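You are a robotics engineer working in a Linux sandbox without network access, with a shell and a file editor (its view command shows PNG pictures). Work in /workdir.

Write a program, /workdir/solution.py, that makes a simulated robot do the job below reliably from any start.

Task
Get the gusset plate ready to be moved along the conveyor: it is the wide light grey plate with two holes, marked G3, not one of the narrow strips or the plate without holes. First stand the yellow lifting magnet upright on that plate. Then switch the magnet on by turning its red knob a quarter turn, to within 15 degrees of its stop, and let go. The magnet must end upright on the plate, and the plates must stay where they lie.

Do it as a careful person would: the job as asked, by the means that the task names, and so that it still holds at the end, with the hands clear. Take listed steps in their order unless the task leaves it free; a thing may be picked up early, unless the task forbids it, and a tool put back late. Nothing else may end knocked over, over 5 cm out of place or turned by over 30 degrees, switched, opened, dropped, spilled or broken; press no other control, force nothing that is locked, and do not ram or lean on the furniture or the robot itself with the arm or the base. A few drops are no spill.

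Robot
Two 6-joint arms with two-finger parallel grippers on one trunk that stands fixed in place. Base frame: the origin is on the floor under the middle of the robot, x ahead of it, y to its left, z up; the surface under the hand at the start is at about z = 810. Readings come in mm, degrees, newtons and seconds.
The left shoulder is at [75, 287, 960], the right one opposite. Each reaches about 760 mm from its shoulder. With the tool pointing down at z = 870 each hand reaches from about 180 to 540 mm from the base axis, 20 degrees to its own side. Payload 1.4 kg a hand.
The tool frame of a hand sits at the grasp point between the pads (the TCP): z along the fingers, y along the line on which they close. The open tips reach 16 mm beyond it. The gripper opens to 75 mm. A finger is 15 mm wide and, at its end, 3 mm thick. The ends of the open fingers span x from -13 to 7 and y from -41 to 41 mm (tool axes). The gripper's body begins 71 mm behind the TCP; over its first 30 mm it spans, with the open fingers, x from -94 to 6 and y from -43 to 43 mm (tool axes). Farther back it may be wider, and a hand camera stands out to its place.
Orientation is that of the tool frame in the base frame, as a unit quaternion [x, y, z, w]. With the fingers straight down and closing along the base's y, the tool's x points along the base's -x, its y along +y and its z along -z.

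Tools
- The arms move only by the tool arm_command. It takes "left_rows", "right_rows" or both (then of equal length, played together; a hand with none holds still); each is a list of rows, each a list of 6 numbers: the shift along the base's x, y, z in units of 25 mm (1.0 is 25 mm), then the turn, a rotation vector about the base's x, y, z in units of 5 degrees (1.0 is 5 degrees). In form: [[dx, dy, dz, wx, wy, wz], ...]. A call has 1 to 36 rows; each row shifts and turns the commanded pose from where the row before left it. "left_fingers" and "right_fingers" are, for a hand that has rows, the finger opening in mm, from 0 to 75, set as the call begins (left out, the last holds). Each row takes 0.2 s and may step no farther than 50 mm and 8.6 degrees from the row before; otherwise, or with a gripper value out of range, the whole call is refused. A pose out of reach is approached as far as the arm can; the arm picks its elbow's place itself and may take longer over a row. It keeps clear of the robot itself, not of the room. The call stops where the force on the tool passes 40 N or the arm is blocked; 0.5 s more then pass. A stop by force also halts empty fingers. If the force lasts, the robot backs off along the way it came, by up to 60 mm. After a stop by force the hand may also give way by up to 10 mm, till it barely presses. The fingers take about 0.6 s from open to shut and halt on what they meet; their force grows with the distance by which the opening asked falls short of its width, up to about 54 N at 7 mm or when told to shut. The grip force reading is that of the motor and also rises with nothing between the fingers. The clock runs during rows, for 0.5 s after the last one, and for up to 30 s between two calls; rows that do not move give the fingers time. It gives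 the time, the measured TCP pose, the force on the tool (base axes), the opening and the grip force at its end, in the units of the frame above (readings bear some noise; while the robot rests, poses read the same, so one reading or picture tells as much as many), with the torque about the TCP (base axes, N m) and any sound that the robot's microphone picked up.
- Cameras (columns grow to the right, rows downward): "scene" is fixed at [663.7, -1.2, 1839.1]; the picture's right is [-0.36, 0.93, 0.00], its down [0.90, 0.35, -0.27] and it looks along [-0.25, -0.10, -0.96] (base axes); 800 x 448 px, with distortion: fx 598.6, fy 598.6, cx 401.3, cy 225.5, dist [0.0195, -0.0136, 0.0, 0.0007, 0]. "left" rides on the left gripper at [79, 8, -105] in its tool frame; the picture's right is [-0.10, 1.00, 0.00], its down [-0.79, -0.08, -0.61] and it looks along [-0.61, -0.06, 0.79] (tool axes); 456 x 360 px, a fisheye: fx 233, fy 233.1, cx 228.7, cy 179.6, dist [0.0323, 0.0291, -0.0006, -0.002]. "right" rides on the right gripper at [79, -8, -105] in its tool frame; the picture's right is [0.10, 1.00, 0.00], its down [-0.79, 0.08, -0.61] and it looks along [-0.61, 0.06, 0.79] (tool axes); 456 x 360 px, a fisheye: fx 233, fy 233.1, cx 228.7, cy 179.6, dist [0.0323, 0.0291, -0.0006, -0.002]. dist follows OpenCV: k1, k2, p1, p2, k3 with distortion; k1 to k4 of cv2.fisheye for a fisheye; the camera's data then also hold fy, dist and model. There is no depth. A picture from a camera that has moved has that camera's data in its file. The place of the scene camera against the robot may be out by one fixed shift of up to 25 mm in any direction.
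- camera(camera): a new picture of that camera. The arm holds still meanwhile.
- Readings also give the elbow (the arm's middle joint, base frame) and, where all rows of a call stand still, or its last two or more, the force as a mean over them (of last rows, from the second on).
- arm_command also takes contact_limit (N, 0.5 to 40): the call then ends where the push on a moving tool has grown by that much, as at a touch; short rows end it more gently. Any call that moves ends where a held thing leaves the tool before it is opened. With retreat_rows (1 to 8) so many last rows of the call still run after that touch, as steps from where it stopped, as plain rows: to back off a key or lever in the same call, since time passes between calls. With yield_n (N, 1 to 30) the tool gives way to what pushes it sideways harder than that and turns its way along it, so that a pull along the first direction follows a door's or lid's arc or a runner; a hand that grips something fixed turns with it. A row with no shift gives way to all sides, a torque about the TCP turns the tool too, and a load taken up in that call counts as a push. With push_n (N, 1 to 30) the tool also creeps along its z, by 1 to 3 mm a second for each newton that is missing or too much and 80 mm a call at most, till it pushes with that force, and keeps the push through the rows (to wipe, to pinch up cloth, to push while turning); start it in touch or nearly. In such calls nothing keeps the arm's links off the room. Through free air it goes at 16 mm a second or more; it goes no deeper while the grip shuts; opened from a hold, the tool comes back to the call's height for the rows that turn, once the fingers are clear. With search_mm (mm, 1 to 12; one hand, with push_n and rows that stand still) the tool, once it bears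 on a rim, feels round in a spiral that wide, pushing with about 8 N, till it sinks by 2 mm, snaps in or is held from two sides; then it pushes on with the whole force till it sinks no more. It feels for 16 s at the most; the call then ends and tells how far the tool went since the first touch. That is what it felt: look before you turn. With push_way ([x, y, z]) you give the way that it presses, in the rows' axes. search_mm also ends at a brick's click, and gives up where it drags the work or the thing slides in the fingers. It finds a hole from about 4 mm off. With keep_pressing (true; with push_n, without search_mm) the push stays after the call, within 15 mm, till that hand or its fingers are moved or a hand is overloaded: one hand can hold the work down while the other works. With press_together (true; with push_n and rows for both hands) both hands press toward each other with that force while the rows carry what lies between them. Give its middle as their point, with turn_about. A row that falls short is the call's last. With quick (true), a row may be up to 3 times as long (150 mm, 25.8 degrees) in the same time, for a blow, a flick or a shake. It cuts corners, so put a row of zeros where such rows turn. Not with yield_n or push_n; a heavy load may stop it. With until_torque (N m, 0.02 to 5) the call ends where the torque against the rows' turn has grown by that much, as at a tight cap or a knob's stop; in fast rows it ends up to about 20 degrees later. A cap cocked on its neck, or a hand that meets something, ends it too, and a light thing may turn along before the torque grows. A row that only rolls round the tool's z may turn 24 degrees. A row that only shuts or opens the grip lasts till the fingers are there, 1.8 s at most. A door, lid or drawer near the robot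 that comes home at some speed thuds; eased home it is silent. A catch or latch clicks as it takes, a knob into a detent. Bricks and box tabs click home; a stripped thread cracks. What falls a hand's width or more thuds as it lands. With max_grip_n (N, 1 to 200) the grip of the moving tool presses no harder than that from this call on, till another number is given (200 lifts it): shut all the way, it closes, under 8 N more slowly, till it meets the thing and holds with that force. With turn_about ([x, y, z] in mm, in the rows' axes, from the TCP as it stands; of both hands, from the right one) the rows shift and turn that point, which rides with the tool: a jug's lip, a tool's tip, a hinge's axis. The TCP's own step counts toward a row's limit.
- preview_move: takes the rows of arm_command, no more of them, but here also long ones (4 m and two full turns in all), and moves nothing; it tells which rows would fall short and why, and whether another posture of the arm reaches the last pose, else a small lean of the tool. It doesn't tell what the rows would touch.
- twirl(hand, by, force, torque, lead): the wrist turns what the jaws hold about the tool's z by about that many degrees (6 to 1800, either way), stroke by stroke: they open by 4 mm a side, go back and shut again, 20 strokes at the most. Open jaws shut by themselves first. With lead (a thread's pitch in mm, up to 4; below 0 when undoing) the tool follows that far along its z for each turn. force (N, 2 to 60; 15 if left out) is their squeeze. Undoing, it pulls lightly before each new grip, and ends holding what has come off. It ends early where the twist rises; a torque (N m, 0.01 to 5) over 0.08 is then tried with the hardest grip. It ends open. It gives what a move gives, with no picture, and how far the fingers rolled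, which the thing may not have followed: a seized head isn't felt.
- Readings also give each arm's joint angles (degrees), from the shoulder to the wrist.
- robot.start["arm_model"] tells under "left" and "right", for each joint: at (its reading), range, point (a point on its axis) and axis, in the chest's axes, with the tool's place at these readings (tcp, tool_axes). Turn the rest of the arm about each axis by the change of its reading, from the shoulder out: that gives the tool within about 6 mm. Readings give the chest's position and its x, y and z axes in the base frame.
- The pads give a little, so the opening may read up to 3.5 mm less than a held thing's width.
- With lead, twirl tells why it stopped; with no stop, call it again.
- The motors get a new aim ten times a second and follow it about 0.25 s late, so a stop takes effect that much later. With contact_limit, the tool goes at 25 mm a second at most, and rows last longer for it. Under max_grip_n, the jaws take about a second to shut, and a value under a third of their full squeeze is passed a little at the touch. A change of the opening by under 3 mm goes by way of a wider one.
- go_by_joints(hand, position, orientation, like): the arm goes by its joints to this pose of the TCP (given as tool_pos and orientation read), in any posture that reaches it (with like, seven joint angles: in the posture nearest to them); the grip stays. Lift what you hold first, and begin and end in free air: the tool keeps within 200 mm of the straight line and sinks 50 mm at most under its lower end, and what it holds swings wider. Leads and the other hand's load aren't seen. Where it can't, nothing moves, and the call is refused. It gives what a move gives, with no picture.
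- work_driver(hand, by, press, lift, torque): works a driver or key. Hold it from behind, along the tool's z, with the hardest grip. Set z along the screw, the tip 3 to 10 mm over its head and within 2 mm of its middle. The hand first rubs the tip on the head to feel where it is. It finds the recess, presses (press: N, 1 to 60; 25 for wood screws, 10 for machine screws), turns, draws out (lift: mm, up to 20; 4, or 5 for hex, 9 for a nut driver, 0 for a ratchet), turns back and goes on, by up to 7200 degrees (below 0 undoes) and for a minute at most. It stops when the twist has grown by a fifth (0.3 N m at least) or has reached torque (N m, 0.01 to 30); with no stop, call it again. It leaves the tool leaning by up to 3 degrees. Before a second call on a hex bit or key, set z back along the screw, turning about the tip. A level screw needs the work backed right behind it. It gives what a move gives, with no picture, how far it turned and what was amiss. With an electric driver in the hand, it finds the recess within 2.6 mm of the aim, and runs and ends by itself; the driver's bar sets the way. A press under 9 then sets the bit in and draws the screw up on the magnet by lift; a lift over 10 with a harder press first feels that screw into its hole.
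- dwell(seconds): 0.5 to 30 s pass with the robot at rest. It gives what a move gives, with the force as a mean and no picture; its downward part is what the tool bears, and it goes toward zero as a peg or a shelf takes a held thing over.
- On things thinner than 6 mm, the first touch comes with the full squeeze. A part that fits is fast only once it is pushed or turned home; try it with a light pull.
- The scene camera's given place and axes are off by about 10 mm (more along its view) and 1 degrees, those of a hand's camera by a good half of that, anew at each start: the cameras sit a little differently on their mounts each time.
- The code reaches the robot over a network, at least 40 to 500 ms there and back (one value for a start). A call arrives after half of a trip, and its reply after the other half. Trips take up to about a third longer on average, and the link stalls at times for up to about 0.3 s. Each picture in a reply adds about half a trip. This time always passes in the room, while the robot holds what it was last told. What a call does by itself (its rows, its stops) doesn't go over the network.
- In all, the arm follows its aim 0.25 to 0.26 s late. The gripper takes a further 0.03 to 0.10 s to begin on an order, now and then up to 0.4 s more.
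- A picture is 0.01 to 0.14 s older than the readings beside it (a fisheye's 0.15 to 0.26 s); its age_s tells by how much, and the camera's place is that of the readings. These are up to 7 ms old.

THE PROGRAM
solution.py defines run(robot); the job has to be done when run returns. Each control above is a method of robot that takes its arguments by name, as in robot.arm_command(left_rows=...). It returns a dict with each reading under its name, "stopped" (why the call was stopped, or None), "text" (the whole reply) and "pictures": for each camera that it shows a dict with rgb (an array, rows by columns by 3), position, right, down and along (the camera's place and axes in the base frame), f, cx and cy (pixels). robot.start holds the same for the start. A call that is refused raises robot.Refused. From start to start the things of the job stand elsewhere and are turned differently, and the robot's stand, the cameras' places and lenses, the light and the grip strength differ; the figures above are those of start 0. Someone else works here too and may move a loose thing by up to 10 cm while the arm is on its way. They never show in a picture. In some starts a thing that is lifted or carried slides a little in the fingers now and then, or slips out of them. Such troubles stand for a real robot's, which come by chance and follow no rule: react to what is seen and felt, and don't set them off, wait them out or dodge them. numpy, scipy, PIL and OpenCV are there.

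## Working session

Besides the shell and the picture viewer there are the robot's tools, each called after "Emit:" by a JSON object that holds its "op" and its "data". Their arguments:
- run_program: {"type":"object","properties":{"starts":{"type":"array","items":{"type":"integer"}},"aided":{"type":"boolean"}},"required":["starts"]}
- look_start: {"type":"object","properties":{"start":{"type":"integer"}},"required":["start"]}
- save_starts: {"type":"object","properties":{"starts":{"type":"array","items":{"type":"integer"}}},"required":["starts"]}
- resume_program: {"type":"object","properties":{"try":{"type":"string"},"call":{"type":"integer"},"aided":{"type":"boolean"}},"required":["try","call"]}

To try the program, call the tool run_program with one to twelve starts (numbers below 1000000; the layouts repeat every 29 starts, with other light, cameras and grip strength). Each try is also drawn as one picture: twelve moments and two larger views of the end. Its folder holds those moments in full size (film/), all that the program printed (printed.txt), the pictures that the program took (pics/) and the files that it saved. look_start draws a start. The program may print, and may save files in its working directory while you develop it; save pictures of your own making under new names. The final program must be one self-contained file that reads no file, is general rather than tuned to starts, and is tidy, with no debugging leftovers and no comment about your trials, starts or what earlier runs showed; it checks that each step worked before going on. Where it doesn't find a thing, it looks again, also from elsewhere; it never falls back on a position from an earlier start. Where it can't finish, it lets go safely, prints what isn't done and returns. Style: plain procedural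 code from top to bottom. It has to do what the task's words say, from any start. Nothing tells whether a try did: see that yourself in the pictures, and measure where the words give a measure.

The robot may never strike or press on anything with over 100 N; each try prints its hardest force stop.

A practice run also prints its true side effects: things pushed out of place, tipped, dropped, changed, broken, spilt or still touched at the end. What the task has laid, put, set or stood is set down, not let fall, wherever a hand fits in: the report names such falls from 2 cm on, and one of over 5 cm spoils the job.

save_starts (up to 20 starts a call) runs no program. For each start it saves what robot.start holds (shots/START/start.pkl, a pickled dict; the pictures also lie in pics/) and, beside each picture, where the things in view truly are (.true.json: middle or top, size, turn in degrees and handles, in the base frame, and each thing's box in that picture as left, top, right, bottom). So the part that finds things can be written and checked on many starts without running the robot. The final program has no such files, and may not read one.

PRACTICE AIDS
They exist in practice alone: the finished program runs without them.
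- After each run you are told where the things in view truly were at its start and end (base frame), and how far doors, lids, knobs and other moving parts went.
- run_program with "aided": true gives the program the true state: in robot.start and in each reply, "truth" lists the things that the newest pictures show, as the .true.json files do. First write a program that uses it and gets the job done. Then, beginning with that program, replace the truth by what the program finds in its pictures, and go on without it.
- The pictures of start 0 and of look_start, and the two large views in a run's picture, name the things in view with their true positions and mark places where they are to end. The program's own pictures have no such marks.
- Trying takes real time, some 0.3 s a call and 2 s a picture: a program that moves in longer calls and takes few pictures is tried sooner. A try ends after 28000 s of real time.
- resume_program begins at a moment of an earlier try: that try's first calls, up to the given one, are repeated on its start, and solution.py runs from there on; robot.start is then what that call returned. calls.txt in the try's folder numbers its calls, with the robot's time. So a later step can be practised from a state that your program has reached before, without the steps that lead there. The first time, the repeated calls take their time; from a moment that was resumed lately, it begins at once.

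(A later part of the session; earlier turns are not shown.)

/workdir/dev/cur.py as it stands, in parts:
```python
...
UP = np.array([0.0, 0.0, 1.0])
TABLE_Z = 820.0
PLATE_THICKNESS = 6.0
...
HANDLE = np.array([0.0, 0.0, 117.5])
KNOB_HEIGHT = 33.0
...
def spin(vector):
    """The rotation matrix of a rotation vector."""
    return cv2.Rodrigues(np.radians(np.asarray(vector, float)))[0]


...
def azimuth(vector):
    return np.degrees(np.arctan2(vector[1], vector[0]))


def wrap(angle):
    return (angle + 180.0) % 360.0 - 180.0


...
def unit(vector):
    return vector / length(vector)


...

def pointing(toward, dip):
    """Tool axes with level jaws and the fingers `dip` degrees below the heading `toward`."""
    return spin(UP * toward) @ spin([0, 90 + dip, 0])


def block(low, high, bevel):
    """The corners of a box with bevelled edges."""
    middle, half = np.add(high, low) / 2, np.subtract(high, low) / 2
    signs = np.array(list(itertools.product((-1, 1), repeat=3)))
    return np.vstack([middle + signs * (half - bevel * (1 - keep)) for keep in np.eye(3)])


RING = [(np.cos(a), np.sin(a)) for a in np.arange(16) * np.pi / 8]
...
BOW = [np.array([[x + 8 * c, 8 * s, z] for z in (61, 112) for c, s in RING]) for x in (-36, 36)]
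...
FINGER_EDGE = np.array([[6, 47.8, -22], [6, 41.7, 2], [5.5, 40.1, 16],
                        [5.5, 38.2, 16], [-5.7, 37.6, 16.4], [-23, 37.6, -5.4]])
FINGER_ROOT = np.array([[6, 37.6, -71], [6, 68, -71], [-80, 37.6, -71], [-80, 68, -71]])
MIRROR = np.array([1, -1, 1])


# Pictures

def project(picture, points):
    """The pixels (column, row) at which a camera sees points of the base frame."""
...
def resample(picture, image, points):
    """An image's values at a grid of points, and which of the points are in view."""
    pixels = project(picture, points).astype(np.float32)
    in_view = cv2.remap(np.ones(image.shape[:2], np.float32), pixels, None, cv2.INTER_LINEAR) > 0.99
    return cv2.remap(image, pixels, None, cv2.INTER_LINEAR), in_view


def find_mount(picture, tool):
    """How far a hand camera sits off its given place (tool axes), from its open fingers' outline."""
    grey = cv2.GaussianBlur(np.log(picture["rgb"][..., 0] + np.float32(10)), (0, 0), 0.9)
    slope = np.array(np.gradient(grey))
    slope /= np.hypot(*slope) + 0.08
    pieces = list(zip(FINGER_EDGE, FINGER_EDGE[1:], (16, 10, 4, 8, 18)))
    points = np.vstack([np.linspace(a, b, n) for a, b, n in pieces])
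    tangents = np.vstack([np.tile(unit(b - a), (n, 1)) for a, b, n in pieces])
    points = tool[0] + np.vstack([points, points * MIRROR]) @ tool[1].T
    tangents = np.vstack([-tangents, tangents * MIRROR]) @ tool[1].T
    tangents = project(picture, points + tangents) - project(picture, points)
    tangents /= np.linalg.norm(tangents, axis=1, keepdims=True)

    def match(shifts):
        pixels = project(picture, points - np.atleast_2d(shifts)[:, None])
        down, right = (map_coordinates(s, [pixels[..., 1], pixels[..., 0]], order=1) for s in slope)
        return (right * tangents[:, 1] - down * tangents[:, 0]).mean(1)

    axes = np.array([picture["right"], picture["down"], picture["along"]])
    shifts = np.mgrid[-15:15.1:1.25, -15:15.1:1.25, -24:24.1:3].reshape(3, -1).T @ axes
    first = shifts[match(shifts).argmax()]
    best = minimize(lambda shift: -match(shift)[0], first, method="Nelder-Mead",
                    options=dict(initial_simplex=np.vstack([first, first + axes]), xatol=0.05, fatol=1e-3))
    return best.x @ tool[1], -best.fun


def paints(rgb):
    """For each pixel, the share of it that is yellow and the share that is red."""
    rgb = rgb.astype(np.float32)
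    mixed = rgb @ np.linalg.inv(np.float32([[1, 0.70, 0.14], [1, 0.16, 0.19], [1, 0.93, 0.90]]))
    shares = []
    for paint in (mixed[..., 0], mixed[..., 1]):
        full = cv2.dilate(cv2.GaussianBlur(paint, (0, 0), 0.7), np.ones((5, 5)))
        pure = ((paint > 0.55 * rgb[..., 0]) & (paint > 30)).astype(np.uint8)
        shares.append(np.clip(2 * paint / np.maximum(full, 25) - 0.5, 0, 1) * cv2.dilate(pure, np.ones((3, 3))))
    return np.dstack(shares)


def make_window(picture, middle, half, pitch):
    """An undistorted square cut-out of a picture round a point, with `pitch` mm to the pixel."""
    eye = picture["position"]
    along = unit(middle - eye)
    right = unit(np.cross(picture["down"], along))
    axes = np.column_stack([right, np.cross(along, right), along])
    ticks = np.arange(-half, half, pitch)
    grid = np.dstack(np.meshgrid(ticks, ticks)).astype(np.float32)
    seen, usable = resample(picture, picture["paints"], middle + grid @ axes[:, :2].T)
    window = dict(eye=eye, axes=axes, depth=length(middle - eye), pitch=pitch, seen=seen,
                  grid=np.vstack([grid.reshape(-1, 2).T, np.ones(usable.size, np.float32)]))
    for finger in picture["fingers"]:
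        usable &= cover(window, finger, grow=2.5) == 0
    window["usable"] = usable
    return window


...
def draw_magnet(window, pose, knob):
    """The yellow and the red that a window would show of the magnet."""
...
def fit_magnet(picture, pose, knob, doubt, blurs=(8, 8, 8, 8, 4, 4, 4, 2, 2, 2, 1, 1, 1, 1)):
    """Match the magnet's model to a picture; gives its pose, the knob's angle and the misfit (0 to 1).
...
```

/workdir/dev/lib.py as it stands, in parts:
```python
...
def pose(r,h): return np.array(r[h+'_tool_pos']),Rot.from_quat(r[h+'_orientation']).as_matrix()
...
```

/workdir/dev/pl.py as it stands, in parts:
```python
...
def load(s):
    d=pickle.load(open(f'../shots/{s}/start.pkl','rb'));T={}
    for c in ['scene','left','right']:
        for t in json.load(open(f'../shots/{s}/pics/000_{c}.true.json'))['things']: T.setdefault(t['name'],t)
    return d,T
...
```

View /workdir/dev/c.png

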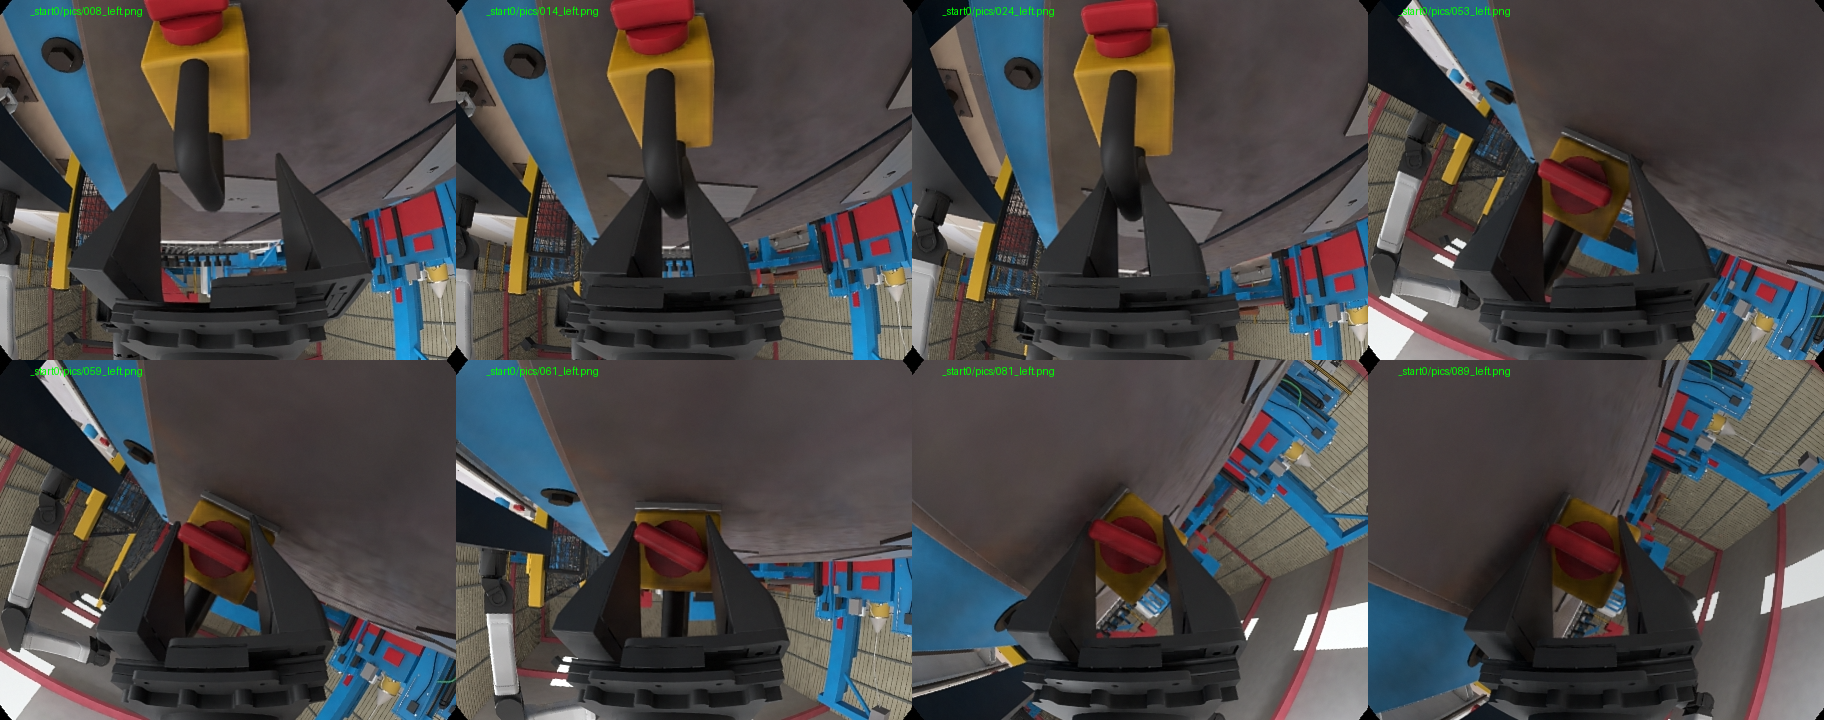

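```bash
cd /workdir/dev; python3 - <<'E'
s=open('p1_geo.py').read()
s=s.replace('''MIRROR = np.array([1, -1, 1])
''','''MIRROR = np.array([1, -1, 1])
FOOT = np.array([[-46, -30, 0], [46, -30, 0], [46, 30, 0], [-46, 30, 0]])
PLATE_CORNERS = np.float32([[190.5, -122], [65, 123.5], [-190.5, 109.5], [-97, -122.5]])
PLATE_HOLES = np.array([[-82.5, 61], [22.7, 57]])
HOLE_RADIUS = 14.0
''')
s=s.replace('''def pointing(''','''def upright(position, yaw):
    return np.asarray(position, float), spin(UP * yaw)


def yaw_of(pose):
    return azimuth(pose[1][:, 0])


def tilt_of(pose):
    return np.degrees(np.arccos(np.clip(pose[1][2, 2], -1, 1)))


def pointing(''')
open('p1_geo.py','w').write(s)
E
cat > p3_scene.py <<'E'
def shift_onto_magnet(picture, pose, knob):
    """Shift a guess across the view to where the magnet's colours match best."""
    window = make_window(picture, pose[0] + UP * KNOB_HEIGHT, 170, 2.5)
    reach = 30
    pattern = np.float32(draw_magnet(window, pose, knob)[reach:-reach, reach:-reach])
    seen = np.float32((window["seen"] - 0.25) * window["usable"][..., None])
    best = cv2.minMaxLoc(cv2.matchTemplate(seen, pattern, cv2.TM_CCORR))[3]
    return pose[0] + window["axes"][:, :2] @ (np.subtract(best, reach) * window["pitch"]), pose[1]


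def level_grid(height, pitch):
    """Points that span the work area at one height; columns run along x and rows along y."""
    x, y = np.meshgrid(np.arange(180, 1020, pitch), np.arange(-700, 700, pitch))
    return np.dstack([x, y, np.full(x.shape, height)]).astype(float)


def find_magnet(picture):
    """Search a whole picture for the upright magnet; gives its pose and knob angle, or None."""
    grid = level_grid(TABLE_Z + 45, 2.5)
    seen = resample(picture, picture["paints"], grid)[0]
    blobs = cv2.morphologyEx(np.uint8(seen.max(2) > 0.5), cv2.MORPH_CLOSE, np.ones((11, 11)))
    count, labels = cv2.connectedComponents(blobs)
    doubt = [30, 30, 20, 4, 4, 40, 30] if picture["fingers"] else [30, 30, 0.05, 0.05, 0.05, 40, 30]
    fits = []
    for label in range(1, count):
        yellow, red = (grid[(labels == label) & (seen[..., paint] > 0.5)] for paint in (0, 1))
        if not (250 < len(yellow) < 3500 and 8 < len(red) < 1000):
            continue
        guess = upright(yellow.mean(0) - UP * 42, azimuth(red.mean(0) - yellow.mean(0)))
        fits += [fit_magnet(picture, guess, knob, doubt) for knob in (10, 80)]
    fits = [fit for fit in fits if fit[2] < 0.12]
    return min(fits, key=lambda fit: fit[2])[:2] if fits else None


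def plate_edge():
    """Points on the plate's rim and holes, and at each the way into the metal."""
    points, inward = [], []
    for a, b in zip(PLATE_CORNERS, np.roll(PLATE_CORNERS, -1, 0)):
        points += list(np.linspace(a, b, 50))
        inward += [unit(np.array([a[1] - b[1], b[0] - a[0]]))] * 50
    for hole in PLATE_HOLES:
        points += list(hole + HOLE_RADIUS * np.array(RING))
        inward += RING
    return np.array(points), np.array(inward)


def find_plate(picture, needed, near=None):
    """The pose of the top of the plate whose rim and two holes match G3's, or None.

    `needed` is the share of the outline that has to show; `near` keeps the search round an earlier pose.
    """
    pitch = 2.0
    grid = level_grid(TABLE_Z + PLATE_THICKNESS, pitch)
    grey, in_view = resample(picture, np.log(picture["rgb"].min(2) + np.float32(10)), grid)
    in_view = cv2.erode(np.uint8(in_view), np.ones((13, 13)))
    points, inward = plate_edge()

    def edges(blur):
        slope = np.dstack(np.gradient(cv2.GaussianBlur(grey, (0, 0), blur))[::-1])
        strength = np.sqrt(np.square(slope).sum(2) + (0.05 / blur) ** 2)
        return np.float32(slope * (in_view / strength)[..., None])

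    def match(state):
        turned = spin(UP * state[2])[:2, :2].T
        cells = (state[:2] + points @ turned * (1 + state[3] / 100) - grid[0, 0, :2]) / pitch
        slope = np.column_stack([map_coordinates(fine[..., i], cells.T[::-1], order=1) for i in (0, 1)])
        return (slope * (inward @ turned)).sum(1).mean() - (state[3] / 30) ** 2

    coarse, fine = np.pad(edges(2.5)[::2, ::2], ((58, 58), (58, 58), (0, 0))), edges(1.2)
    centres = grid[::2, ::2, :2]
    allowed = None if near is None else np.uint8(np.linalg.norm(centres - near[0][:2], axis=2) < 150)
    guesses = []
    for yaw in np.arange(0, 360, 3) if near is None else yaw_of(near) + np.arange(-45, 46, 3):
        turned = spin(UP * yaw)[:2, :2].T
        pattern = np.zeros((117, 117, 2), np.float32)
        cells = np.rint(points @ turned / (2 * pitch)).astype(int) + 58
        np.add.at(pattern, (cells[:, 1], cells[:, 0]), inward @ turned)
        _, score, _, (column, row) = cv2.minMaxLoc(cv2.matchTemplate(coarse, pattern, cv2.TM_CCORR), allowed)
        guesses.append((score, *centres[row, column], yaw, 0.0))
    fits = []
    for guess in np.array(sorted(guesses)[-6:])[:, 1:]:
        simplex = np.vstack([guess, guess + np.diag([3, 3, 1, 1])])
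        fits.append(minimize(lambda state: -match(state), guess, method="Nelder-Mead",
                             options=dict(initial_simplex=simplex, xatol=0.2, fatol=2e-3)))
    best = min(fits, key=lambda fit: fit.fun)
    DBG('plate score %.2f'%-best.fun,best.x)
    return upright([*best.x[:2], grid[0, 0, 2]], best.x[2]) if -best.fun > needed else None


def depth_in_plate(plate, point):
    """How far inside the plate's rim a point lies; below 0 it is outside."""
    local = (point - plate[0]) @ plate[1]
    return cv2.pointPolygonTest(PLATE_CORNERS, (float(local[0]), float(local[1])), True)


def find_bare_spots(picture, magnet, plate):
    """Places near the magnet where it could stand on the bare table."""
    pitch = 5.0
    grid = level_grid(TABLE_Z, pitch)
    blue, in_view = resample(picture, cv2.medianBlur(picture["rgb"], 11)[..., 2], grid)
    shape = np.zeros(picture["rgb"].shape[:2], np.uint8)
    corners = magnet[0] + block([-70, -55, 0], [90, 55, 130], 0) @ magnet[1].T
    cv2.fillConvexPoly(shape, cv2.convexHull(np.int32(project(picture, corners))), 1)
    hidden = resample(picture, shape, grid)[0] > 0
    distance = np.linalg.norm(grid - magnet[0], axis=2)
    shade = blue / max(np.median(blue[in_view & (distance < 170)]), 1.0)
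    bare = in_view & (((shade > 0.6) & (shade < 1.3)) | (hidden & (shade < 1.3)) | (distance < 60))
    room = cv2.distanceTransform(np.uint8(bare), cv2.DIST_L2, 5) * pitch
    spots = grid[::6, ::6][((room > 80) & (distance < 170))[::6, ::6]]
    return [spot for spot in spots if depth_in_plate(plate, spot) < -80]


E
(cat p1_geo.py p2_vis.py p3_scene.py; echo "def DBG(*a): print('   ',*a,end=' ')") > cur.py; cat > t_scene.py <<'E'
from pl import *
import time
np.set_printoptions(precision=1,suppress=True,linewidth=200)
for s in range(40):
    d,T=load(s);pic=dict(d['pictures']['scene'],fingers=[]);pic['paints']=paints(pic['rgb']);t=time.time()
    print(s,end=' ')
    m=find_magnet(pic);p=find_plate(pic,.3);M=T['lifting magnet'];G=T['two-hole gusset plate']
    if m is None: print('NO MAGNET');continue
    e=fit_magnet(pic,*m,[30,30,.05,.05,.05,40,30],(1,))[2]
    em=(m[0][0]-M['centre'])[:2];ep=(p[0]-G['centre'])[:2]
    print('mag',em,'%.0f knob %.0f fit %.3f'%(wrap(yaw_of(m[0])-M['yaw']+90),m[1],e),'plate-mag',ep-em,'%.0f'%wrap(yaw_of(p)-G['yaw']),'spots',len(find_bare_spots(pic,m[0],p)),'%.1fs'%(time.time()-t),end='')
    rgb=pic['rgb'].copy();mask=np.zeros(rgb.shape[:2],np.uint8);cv2.fillConvexPoly(mask,np.int32(project(pic,p[0]+np.c_[PLATE_CORNERS*1.1,np.zeros(4)]@p[1].T)),1)
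    find_plate(dict(pic,rgb=cv2.inpaint(rgb,mask,3,cv2.INPAINT_TELEA)),.3);print()
E
python3 t_scene.py | sed 's/\[[^]]*\] mag/mag/; s/\[[^]]*\] $//; s/  */ /g'
```

```text
0 plate score 0.96 mag [-16.3 -3.7] 1 knob -0 fit 0.020 plate-mag [ 0.5 -6.9] 1 spots 60 1.5s plate score 0.27 
1 plate score 0.81 mag [-17.2 1.7] 1 knob -8 fit 0.018 plate-mag [1.2 4.3] 0 spots 31 1.3s plate score 0.33 
2 plate score 0.95 mag [-0.7 7.8] 1 knob 4 fit 0.008 plate-mag [ 3. -0.4] 1 spots 47 1.3s plate score 0.34 
3 plate score 0.67 mag [-3.1 3.3] -1 knob 1 fit 0.035 plate-mag [0.5 0.3] -0 spots 34 1.3s plate score 0.34 
4 plate score 0.84 mag [-8.3 3.9] 0 knob -0 fit 0.024 plate-mag [ 5. -5.9] 0 spots 42 1.6s plate score 0.30 
5 plate score 0.95 mag [-26.2 2.9] 0 knob 4 fit 0.025 plate-mag [-0.2 -6.6] -0 spots 38 1.6s plate score 0.30 
6 plate score 0.51 mag [ -8.5 -14.1] -0 knob 6 fit 0.025 plate-mag [-2.6 -5.5] -1 spots 39 1.6s plate score 0.29 
7 plate score 0.95 mag [14.6 14.2] -0 knob 47 fit 0.036 plate-mag [ 2.4 -5.1] -1 spots 11 1.6s plate score 0.34 
8 plate score 0.80 mag [-26.2 16.9] -1 knob -8 fit 0.058 plate-mag [-9.5 3.6] -1 spots 37 1.6s plate score 0.28 
9 plate score 0.86 mag [-18.2 -14.6] -0 knob 7 fit 0.037 plate-mag [-10.4 -6.2] -2 spots 39 1.5s plate score 0.32 
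10 plate score 0.91 mag [-7.9 23.9] 0 knob 8 fit 0.018 plate-mag [ 1.8 -3.2] 1 spots 30 1.3s plate score 0.30 
11 plate score 0.67 mag [ 2.4 -15.1] 1 knob -6 fit 0.050 plate-mag [0.1 0.9] -1 spots 42 1.5s plate score 0.34 
12 plate score 0.84 mag [-17.1 -8.1] 1 knob 5 fit 0.007 plate-mag [ 6.2 -4.8] -0 spots 51 1.2s plate score 0.32 
13 plate score 0.77 mag [-20.6 7.1] 2 knob 0 fit 0.011 plate-mag [ 8.3 -10.2] -0 spots 37 1.5s plate score 0.37 
14 plate score 0.72 mag [29.5 26.2] -0 knob 3 fit 0.012 plate-mag [ 2. -18.9] -1 spots 36 1.2s plate score 0.34 
15 plate score 0.57 mag [-10.8 -3.3] 0 knob 3 fit 0.009 plate-mag [ 3.9 -2.2] -0 spots 34 1.5s plate score 0.32 
16 plate score 0.94 mag [-12.5 10.1] 1 knob -3 fit 0.024 plate-mag [ 0.7 -9.8] -1 spots 26 1.6s plate score 0.30 
17 plate score 0.93 mag [1.5 7.3] -0 knob 0 fit 0.008 plate-mag [ 0.1 -4.2] -0 spots 22 1.3s plate score 0.31 
18 plate score 0.84 mag [-0.9 17.2] 0 knob 5 fit 0.023 plate-mag [ 1. -6.] -0 spots 37 1.5s plate score 0.32 
19 plate score 0.94 mag [ 14.3 -11.4] 0 knob 11 fit 0.004 plate-mag [ 3.9 -4.9] 0 spots 40 1.5s plate score 0.36 
20 plate score 0.96 mag [ 2.4 -10.3] -0 knob 13 fit 0.019 plate-mag [-4.6 -2.2] -1 spots 45 1.5s plate score 0.43 
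21 plate score 0.81 mag [-13.6 12.8] 1 knob 2 fit 0.014 plate-mag [ 4.1 -11.9] 1 spots 46 1.6s plate score 0.35 
22 plate score 0.93 mag [15.9 18. ] 1 knob 3 fit 0.010 plate-mag [ 3.5 -9. ] 1 spots 35 1.2s plate score 0.34 
23 plate score 0.80 mag [ -2.2 -16.7] 0 knob 12 fit 0.011 plate-mag [ 0.7 -8.9] -0 spots 50 1.5s plate score 0.33 
24 plate score 0.95 mag [ 7.1 -20.9] 1 knob 8 fit 0.016 plate-mag [ 2.9 -8.1] 1 spots 42 1.3s plate score 0.33 
25 plate score 0.96 mag [-8.3 -6.6] -0 knob 4 fit 0.018 plate-mag [-6.9 -9.8] -1 spots 44 1.5s plate score 0.29 
26 plate score 0.74 mag [-3.7 15.6] 0 knob 2 fit 0.018 plate-mag [ 8. -2.1] 1 spots 52 1.5s plate score 0.32 
27 plate score 0.89 mag [-21.9 -3.2] 1 knob 5 fit 0.012 plate-mag [ 5. -14.1] 0 spots 37 1.2s plate score 0.29 
28 plate score 0.79 [ 554.1 -227.5 49.4 -0.7] NO MAGNET
29 plate score 0.95 mag [14.8 19.6] -0 knob 25 fit 0.010 plate-mag [-1.4 -4.8] -0 spots 49 1.5s plate score 0.29 
30 plate score 0.66 mag [ 6.5 24.8] -0 knob 4 fit 0.033 plate-mag [ 1.3 -8.7] -1 spots 36 1.5s plate score 0.31 
31 plate score 0.94 mag [6.4 5.9] 1 knob 6 fit 0.032 plate-mag [ 3.5 -2. ] 1 spots 49 1.3s plate score 0.32 
32 plate score 0.82 mag [12. 5.] 1 knob 6 fit 0.011 plate-mag [ 6.7 -7.1] 0 spots 41 1.4s plate score 0.32 
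33 plate score 0.87 mag [15.9 22.5] 0 knob 15 fit 0.034 plate-mag [ 11.4 -16.8] 0 spots 21 1.5s plate score 0.28 
34 plate score 0.69 mag [9.1 9.9] -0 knob 1 fit 0.008 plate-mag [ 1.2 -3.6] -0 spots 41 1.5s plate score 0.33 
35 plate score 0.81 mag [-17.7 24. ] -0 knob 4 fit 0.013 plate-mag [ 2.7 -6.8] -0 spots 35 1.2s plate score 0.32 
36 plate score 0.95 mag [-11.6 -9.7] -0 knob 35 fit 0.029 plate-mag [-2.4 0.2] -1 spots 23 1.5s plate score 0.38 
37 plate score 0.81 mag [-1. 6.7] -0 knob 12 fit 0.022 plate-mag [ 5.6 -7.3] -0 spots 37 1.5s plate score 0.33 
38 plate score 0.85 mag [-0.3 1.1] 1 knob 3 fit 0.025 plate-mag [-1. -5.9] -0 spots 46 1.2s plate score 0.33 
39 plate score 0.84 mag [-10.6 -10.9] 0 knob 4 fit 0.010 plate-mag [ 0.4 -2.6] 0 spots 29 1.2s plate score 0.34 
```

```bash
cd /workdir/dev; cat > t2.py <<'E'
from pl import *
np.set_printoptions(precision=2,suppress=True,linewidth=200)
ims=[];Y=[];R=[];G=[];N=[]
for s in range(40):
  d,T=load(s)
  for c in('scene','left','right'):
    t=[t for t in json.load(open(f'../shots/{s}/pics/000_{c}.true.json'))['things'] if t['name']=='lifting magnet']
    if not t: continue
    b=t[0]['box'];im=cv2.getRectSubPix(d['pictures'][c]['rgb'],(101,101),((b[0]+b[2])//2,(b[1]+b[3])//2))
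    a=im.reshape(-1,3).astype(float);y=a[(a[:,2]<.55*a[:,0])&(a[:,1]>.5*a[:,0])&(a[:,0]>60)];r=a[(a[:,1]<.45*a[:,0])&(a[:,0]>60)]
    if len(y)>100 and len(r)>30: Y.append(np.median(y,0));R.append(np.median(r,0));G.append(np.median(a,0));N.append((s,c))
    if c=='scene' and s in(28,8,11,9,3):
        p=paints(im);ims.append(cv2.resize(np.vstack([im,np.uint8(np.dstack([p[...,1],p[...,0],0*p[...,0]])*255)]),None,fx=3,fy=3,interpolation=0))
cv2.imwrite('c.png',np.hstack(ims)[...,::-1])
for A in(Y,R,G):
    A=np.array(A);B=np.c_[A[:,0],A[:,1:]/A[:,:1]];print(np.percentile(B,[0,5,50,95,100],axis=0).T,[N[i] for i in B.argmax(0)])
E
python3 t2.py
```

```text
Traceback (most recent call last):
  File "/workdir/dev/t2.py", line 9, in <module>
    b=t[0]['box'];im=cv2.getRectSubPix(d['pictures'][c]['rgb'],(101,101),((b[0]+b[2])//2,(b[1]+b[3])//2))
      ~~~~^^^^^^^
KeyError: 'box'
```

View /workdir/dev/c.png

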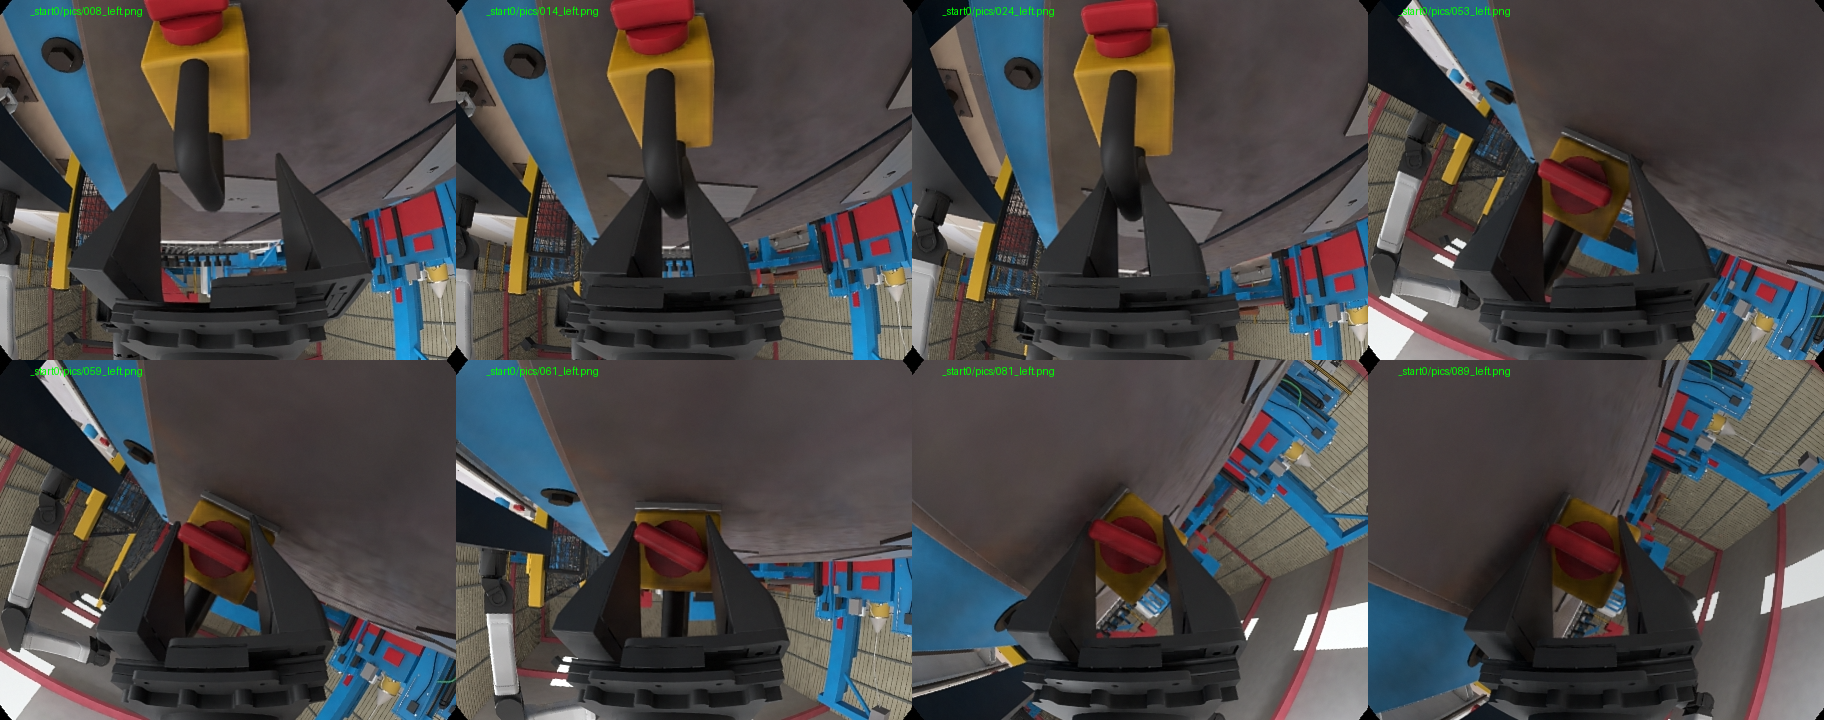

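```bash
cd /workdir/dev; rm c.png; sed -i "s/if t\['name'\]=='lifting magnet'\]/if t['name']=='lifting magnet' and 'box' in t]/" t2.py; python3 t2.py
```

```text
[[107.   122.2  159.5  200.8  234.  ]
 [  0.63   0.68   0.73   0.78   0.86]
 [  0.18   0.21   0.3    0.35   0.42]] [(23, 'left'), (10, 'scene'), (11, 'scene')]
[[ 93.   113.05 146.5  185.95 207.5 ]
 [  0.19   0.22   0.27   0.35   0.38]
 [  0.23   0.24   0.3    0.36   0.45]] [(23, 'left'), (11, 'scene'), (11, 'scene')]
[[ 51.    70.    86.5  113.75 120.  ]
 [  0.75   0.77   0.86   1.     1.07]
 [  0.53   0.58   0.73   0.92   1.04]] [(12, 'scene'), (10, 'scene'), (10, 'scene')]
```

View /workdir/dev/c.png

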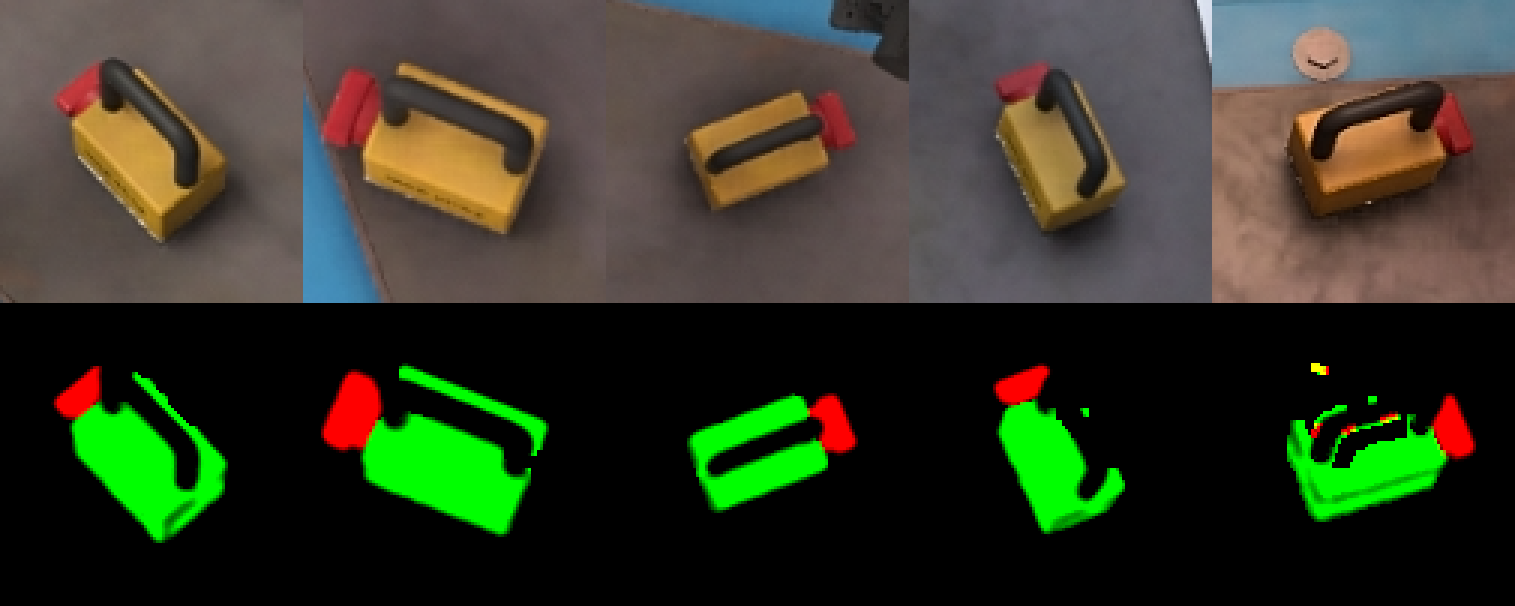

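```bash
cd /workdir/dev; python3 - <<'E'
s=open('p2_vis.py').read()
a=s.index('def paints(');b=s.index('def make_window')
s=s[:a]+'''def level_grid(height, pitch):
    """Points that span the work area at one height; columns run along x and rows along y."""
    x, y = np.meshgrid(np.arange(180, 1020, pitch), np.arange(-700, 700, pitch))
    return np.dstack([x, y, np.full(x.shape, height)]).astype(float)


def paints(picture):
    """For each pixel, the share of it that is yellow and the share that is red."""
    rgb = np.float32(picture["rgb"])
    grid = level_grid(TABLE_Z, 10)
    table, in_view = resample(picture, rgb, grid)
    table = table[in_view & (grid[..., 0] > 430) & (table.min(2) > 0.5 * table.max(2))]
    if len(table) > 100:
        cast = np.median(table / table[:, :1], axis=0)
        rgb = rgb / cast
    mixed = rgb @ np.linalg.inv(np.float32([[1, 0.80, 0.25], [1, 0.25, 0.30], [1, 1, 1]]))
    shares = []
    for paint, other in ((mixed[..., 0], mixed[..., 1]), (mixed[..., 1], mixed[..., 0])):
        full = cv2.dilate(cv2.GaussianBlur(paint, (0, 0), 0.7), np.ones((5, 5)))
        pure = np.uint8((paint > 0.42 * rgb[..., 0]) & (paint > 28) & (paint > other))
        pure = cv2.dilate(cv2.medianBlur(pure, 3), np.ones((3, 3)))
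        shares.append(np.clip(2 * paint / np.maximum(full, 25) - 0.5, 0, 1) * pure)
    return np.dstack(shares)


'''+s[b:]
open('p2_vis.py','w').write(s)
s=open('p3_scene.py').read()
a=s.index('def level_grid(');b=s.index('def find_magnet')
open('p3_scene.py','w').write(s[:a]+s[b:])
E
(cat p1_geo.py p2_vis.py p3_scene.py; echo "def DBG(*a): pass") > cur.py; cat > t3.py <<'E'
from pl import *
np.set_printoptions(precision=1,suppress=True,linewidth=200)
out=[]
for s in range(40):
  d,T=load(s);M=T['lifting magnet'];print(s,end=' ')
  for c in('scene','left','right'):
    pic=dict(d['pictures'][c],fingers=[])
    if c!='scene':
        p=np.array(d[c+'_tool_pos']);R=Rotation.from_quat(d[c+'_orientation']).as_matrix();pic['position']=pic['position']+R@find_mount(pic,(p,R))[0]
        f=np.vstack([FINGER_EDGE,FINGER_ROOT]);pic['fingers']=[p+f@R.T,p+(f*MIRROR)@R.T]
    pic['paints']=paints(pic);m=find_magnet(pic)
    if m is None: print('|',c,'none',end='');e=0
    else:
        e=fit_magnet(pic,*m,[30,30,.05,.05,.05,40,30],(1,))[2]
        print('|',c[0],m[0][0]+63*m[0][1][:,2]-M['centre'],'%.0f t%.0f %.3f'%(wrap(yaw_of(m[0])-M['yaw']+90),tilt_of(m[0]),e),end='')
    u=tuple(project(pic,M['centre']));p=pic['paints']
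    out.append((e,np.vstack([cv2.getRectSubPix(a,(101,101),u) for a in(pic['rgb'],np.uint8(np.dstack([p[...,1],p[...,0],0*p[...,0]])*255))])))
  print()
out.sort(key=lambda o:-o[0]);cv2.imwrite('c.png',cv2.resize(np.hstack([o[1] for o in out[:8]]),None,fx=2,fy=2)[...,::-1])
E
python3 t3.py | sed 's/  */ /g'
```

```text
0 | s [-16.2 -3.7 3. ] 1 t0 0.019| l [ 1.2 -8.2 -1.1] 0 t3 0.003| right none
1 | s [-17.2 1.7 3. ] 1 t0 0.017| l [ -8.4 -6.6 -20.4] -1 t3 0.005| right none
2 | s [-0.7 7.8 3. ] 1 t0 0.009| l [ 6.5 -3.3 -0.5] -2 t2 0.004| right none
3 | s [-3. 3.4 3. ] -1 t0 0.034| l [ -8.2 -0.4 -13.5] -0 t5 0.009| right none
4 | s [-8.2 4.3 3. ] -1 t0 0.023| l [ -5.3 7.4 -15.2] 1 t3 0.003| r [12.6 26.1 17.3] -2 t4 0.008
5 | s [-26.1 3. 3. ] 0 t0 0.023| left none| right none
6 | s [ -8.6 -14.1 3. ] 0 t0 0.022| l [ 4.1 -7.4 1.4] 1 t2 0.003| right none
7 | s [14.5 14.2 3. ] -0 t0 0.036| l [-0.3 2.6 -8. ] 1 t2 0.002| r [11. 1. -3.2] -2 t1 0.005
8 | s [-26.3 16.9 3. ] -1 t0 0.048| l [-10.2 -13.7 -8. ] -7 t2 0.004| right none
9 | s [-18.2 -14.5 3. ] -0 t0 0.035| l [ 1.6 -8.5 -2.8] -1 t2 0.004| right none
10 | s [-7.9 23.9 3. ] 0 t0 0.014| l [-5.3 4. -8. ] 2 t4 0.018| right none
11 | s [ 2.2 -15.7 3. ] -1 t0 0.035| l [10.3 -3.9 -5.8] 3 t2 0.008| right none
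12 | s [-17.1 -8. 3. ] 1 t0 0.008| l [ 6.9 -4.5 -0.5] 1 t2 0.004| right none
13 | s [-20.6 7.1 3. ] 2 t0 0.012| l [ 7. -1.5 0.8] 0 t2 0.003| right none
14 | s [29.5 26.2 3. ] -0 t0 0.011| l [18.7 1.7 -5.1] 5 t1 0.005| right none
15 | s [-11. -3.2 3. ] 0 t0 0.009| l [ -6.1 5.9 -15.7] -1 t4 0.004| right none
16 | s [-12.4 10.1 3. ] -1 t0 0.030| l [ -0.7 -0.3 -11.6] 1 t1 0.012| right none
17 | s [1.5 7.3 3. ] -0 t0 0.008| l [12.3 4.6 -2.8] 1 t1 0.006| r [2.5 9.4 1.6] -0 t3 0.004
18 | s [-1.3 17.1 3. ] 1 t0 0.019| l [ -6.4 2.3 -12.9] -1 t3 0.002| right none
19 | s [ 14.3 -11.4 3. ] 0 t0 0.004| l [ -9.4 4.4 -18.4] -0 t4 0.005| right none
20 | s [ 2.5 -10.2 3. ] -0 t0 0.020| l [ 9.2 7.4 -5.3] 2 t2 0.006| right none
21 | s [-13.7 12.9 3. ] 1 t0 0.014| l [ -5.7 -6.4 -14.5] -2 t2 0.007| right none
22 | s [15.9 18. 3. ] 1 t0 0.010| l [19.3 7.9 9.7] 5 t1 0.006| right none
23 | s [ -2.2 -16.8 3. ] 0 t0 0.010| l [ 6.1 -6.9 5.1] 0 t1 0.005| right none
24 | s [ 7. -20.9 3. ] 1 t0 0.017| l [-13.5 -10.9 -9.6] -6 t1 0.007| right none
25 | s [-8.3 -6.7 3. ] -0 t0 0.014| left none| right none
26 | s [-3.8 15.6 3. ] 0 t0 0.018| l [ 11. -10.1 -3.3] -3 t3 0.004| right none
27 | s [-21.8 -3.1 3. ] 1 t0 0.012| l [ 5.7 3.8 -7.8] 2 t2 0.005| right none
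28 | s [ 6. -1.9 3. ] -0 t0 0.023| l [ 7.8 5.4 -7.2] 1 t1 0.004| right none
29 | s [14.8 19.6 3. ] -0 t0 0.009| l [ 4.9 -7.1 -2.7] 2 t2 0.008| r [ 3.5 -2.7 -6.1] 0 t2 0.006
30 | s [ 6.5 24.8 3. ] -1 t0 0.048| l [ -8.9 -3.2 -15.3] -1 t3 0.005| right none
31 | s [6.3 5.6 3. ] 1 t0 0.029| l [ 4.7 -0.4 -2.2] -1 t2 0.004| right none
32 | s [11.9 5. 3. ] 1 t0 0.011| l [ -8.6 -0.6 -13.9] -0 t5 0.010| right none
33 | s [15.8 22.6 3. ] 0 t0 0.061| l [ -4.6 7.9 -13. ] 1 t3 0.002| r [13.2 26.5 18.9] -1 t4 0.008
34 | s [9.1 9.9 3. ] -0 t0 0.008| left none| right none
35 | s [-17.8 24.1 3. ] -0 t0 0.013| l [13.4 -6. 2.3] 1 t2 0.008| right none
36 | s [-11.7 -9.6 3. ] -0 t0 0.026| l [-0.1 2.4 -8.8] 1 t1 0.003| r [ 8.4 2.2 -2. ] -2 t1 0.004
37 | s [-1.1 6.7 3. ] 0 t0 0.019| l [-12.2 -14.2 -8.1] -7 t2 0.003| right none
38 | s [-0.2 1. 3. ] 1 t0 0.021| l [ 1.4 -9.4 -7.4] -0 t2 0.005| right none
39 | s [-10.7 -10.8 3. ] 0 t0 0.011| l [-3.2 5.3 -9.5] 1 t4 0.009| right none
```

View /workdir/dev/c.png

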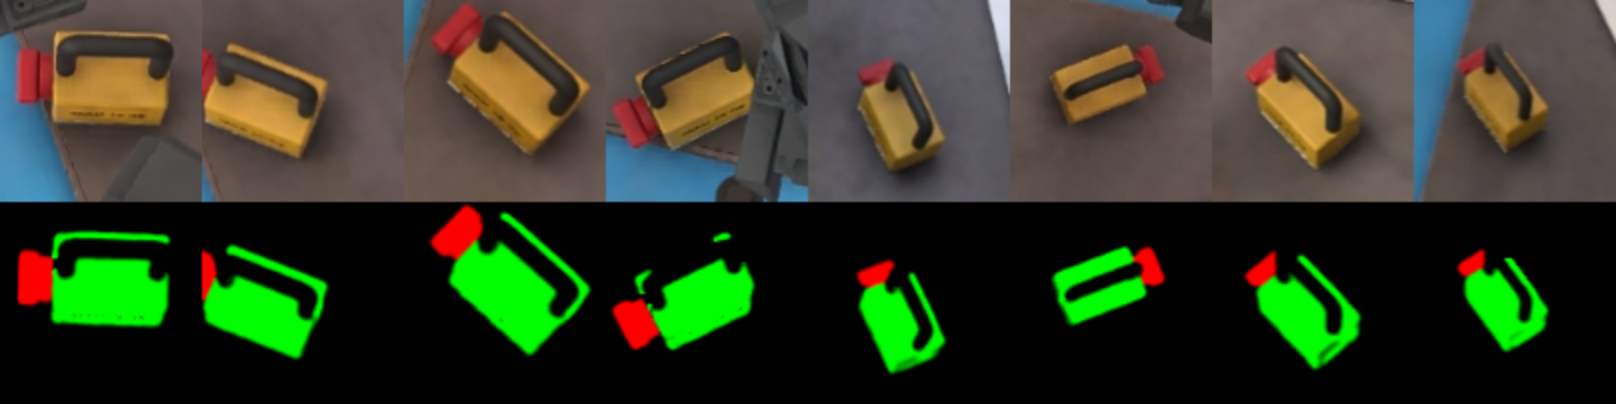

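```bash
cd /workdir/dev; sed -i 's/yellow.mean(0) - UP \* 42/yellow.mean(0) - UP * 45/' p3_scene.py; cat > t4.py <<'E'
from pl import *
import cur
P=[]
for s in(33,8,30,11,3,16,31,36,5,6,1,14,15,12):
    d,T=load(s);pic=dict(d['pictures']['scene'],fingers=[]);pic['paints']=paints(pic);P.append((pic,find_magnet(pic)))
for z in(106,109,112,115,118):
  for r in (6.5,7.2,8):
    cur.BOW[:2]=[np.array([[x + 8 * c, 8 * s, zz] for zz in (61, z-6) for c, s in RING]) for x in (-36, 36)]
    cur.BOW[2]=np.array([[x * (1 - 0.15 * s), r * c, z + r * s] for x in (-37, 37) for c, s in RING])
    print(z,r,np.mean([fit_magnet(p,*m,[30,30,.05,.05,.05,40,30],(1,1,1))[2] for p,m in P]))
E
python3 t4.py
```

```text
106 6.5 0.027553456369787455
106 7.2 0.026014940813183784
106 8 0.02819367970473
109 6.5 0.021358574541019543
109 7.2 0.020007349816816195
109 8 0.02282066417059728
112 6.5 0.019108913439725126
112 7.2 0.018079465654279505
112 8 0.021333915713642324
115 6.5 0.02085854153015784
115 7.2 0.020170575939118862
115 8 0.02379435214347073
118 6.5 0.026458649363900934
118 7.2 0.02619554109073111
118 8 0.02991904118763549
```

```bash
cd /workdir/dev; cat > t5.py <<'E'
from pl import *
ims=[]
L=[r for t,r in pickle.load(open('../runs/004_start0/log.pkl','rb')) if t=='cam']
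for d,c in[(load(6)[0],'left'),(load(15)[0],'left'),(L[9],'left'),(load(27)[0],'left')]:
    pic=dict(d['pictures'][c]);p=np.array(d[c+'_tool_pos']);R=Rotation.from_quat(d[c+'_orientation']).as_matrix();pic['position']=pic['position']+R@find_mount(pic,(p,R))[0]
    f=np.vstack([FINGER_EDGE,FINGER_ROOT]);pic['fingers']=[p+f@R.T,p+(f*MIRROR)@R.T];pic['paints']=paints(pic);m=find_magnet(pic)[0]
    x,z=np.meshgrid(np.arange(-55,55,.25),np.arange(140,40,-.25));im=resample(pic,pic['rgb'],m[0]+np.dstack([x,0*x,z])@m[1].T)[0];im=np.uint8(np.clip(im*1.8,0,255))
    for zz in(100,110,120,130): cv2.line(im,(0,(140-zz)*4),(440,(140-zz)*4),(0,255,0))
    for xx in(-36,0,36): cv2.line(im,((55+xx)*4,0),((55+xx)*4,400),(0,255,0))
    ims.append(im);print((pic['position']-m[0])@m[1]-HANDLE)
cv2.imwrite('c.png',np.hstack(ims)[...,::-1])
E
python3 t5.py
```

```text
[ 19.51139171 231.71406862 198.57729236]
[-36.63709166 190.57020224 202.89340732]
[112.93991393 124.40789581 137.05722273]
[133.47155709 222.41005939 184.83676574]
```

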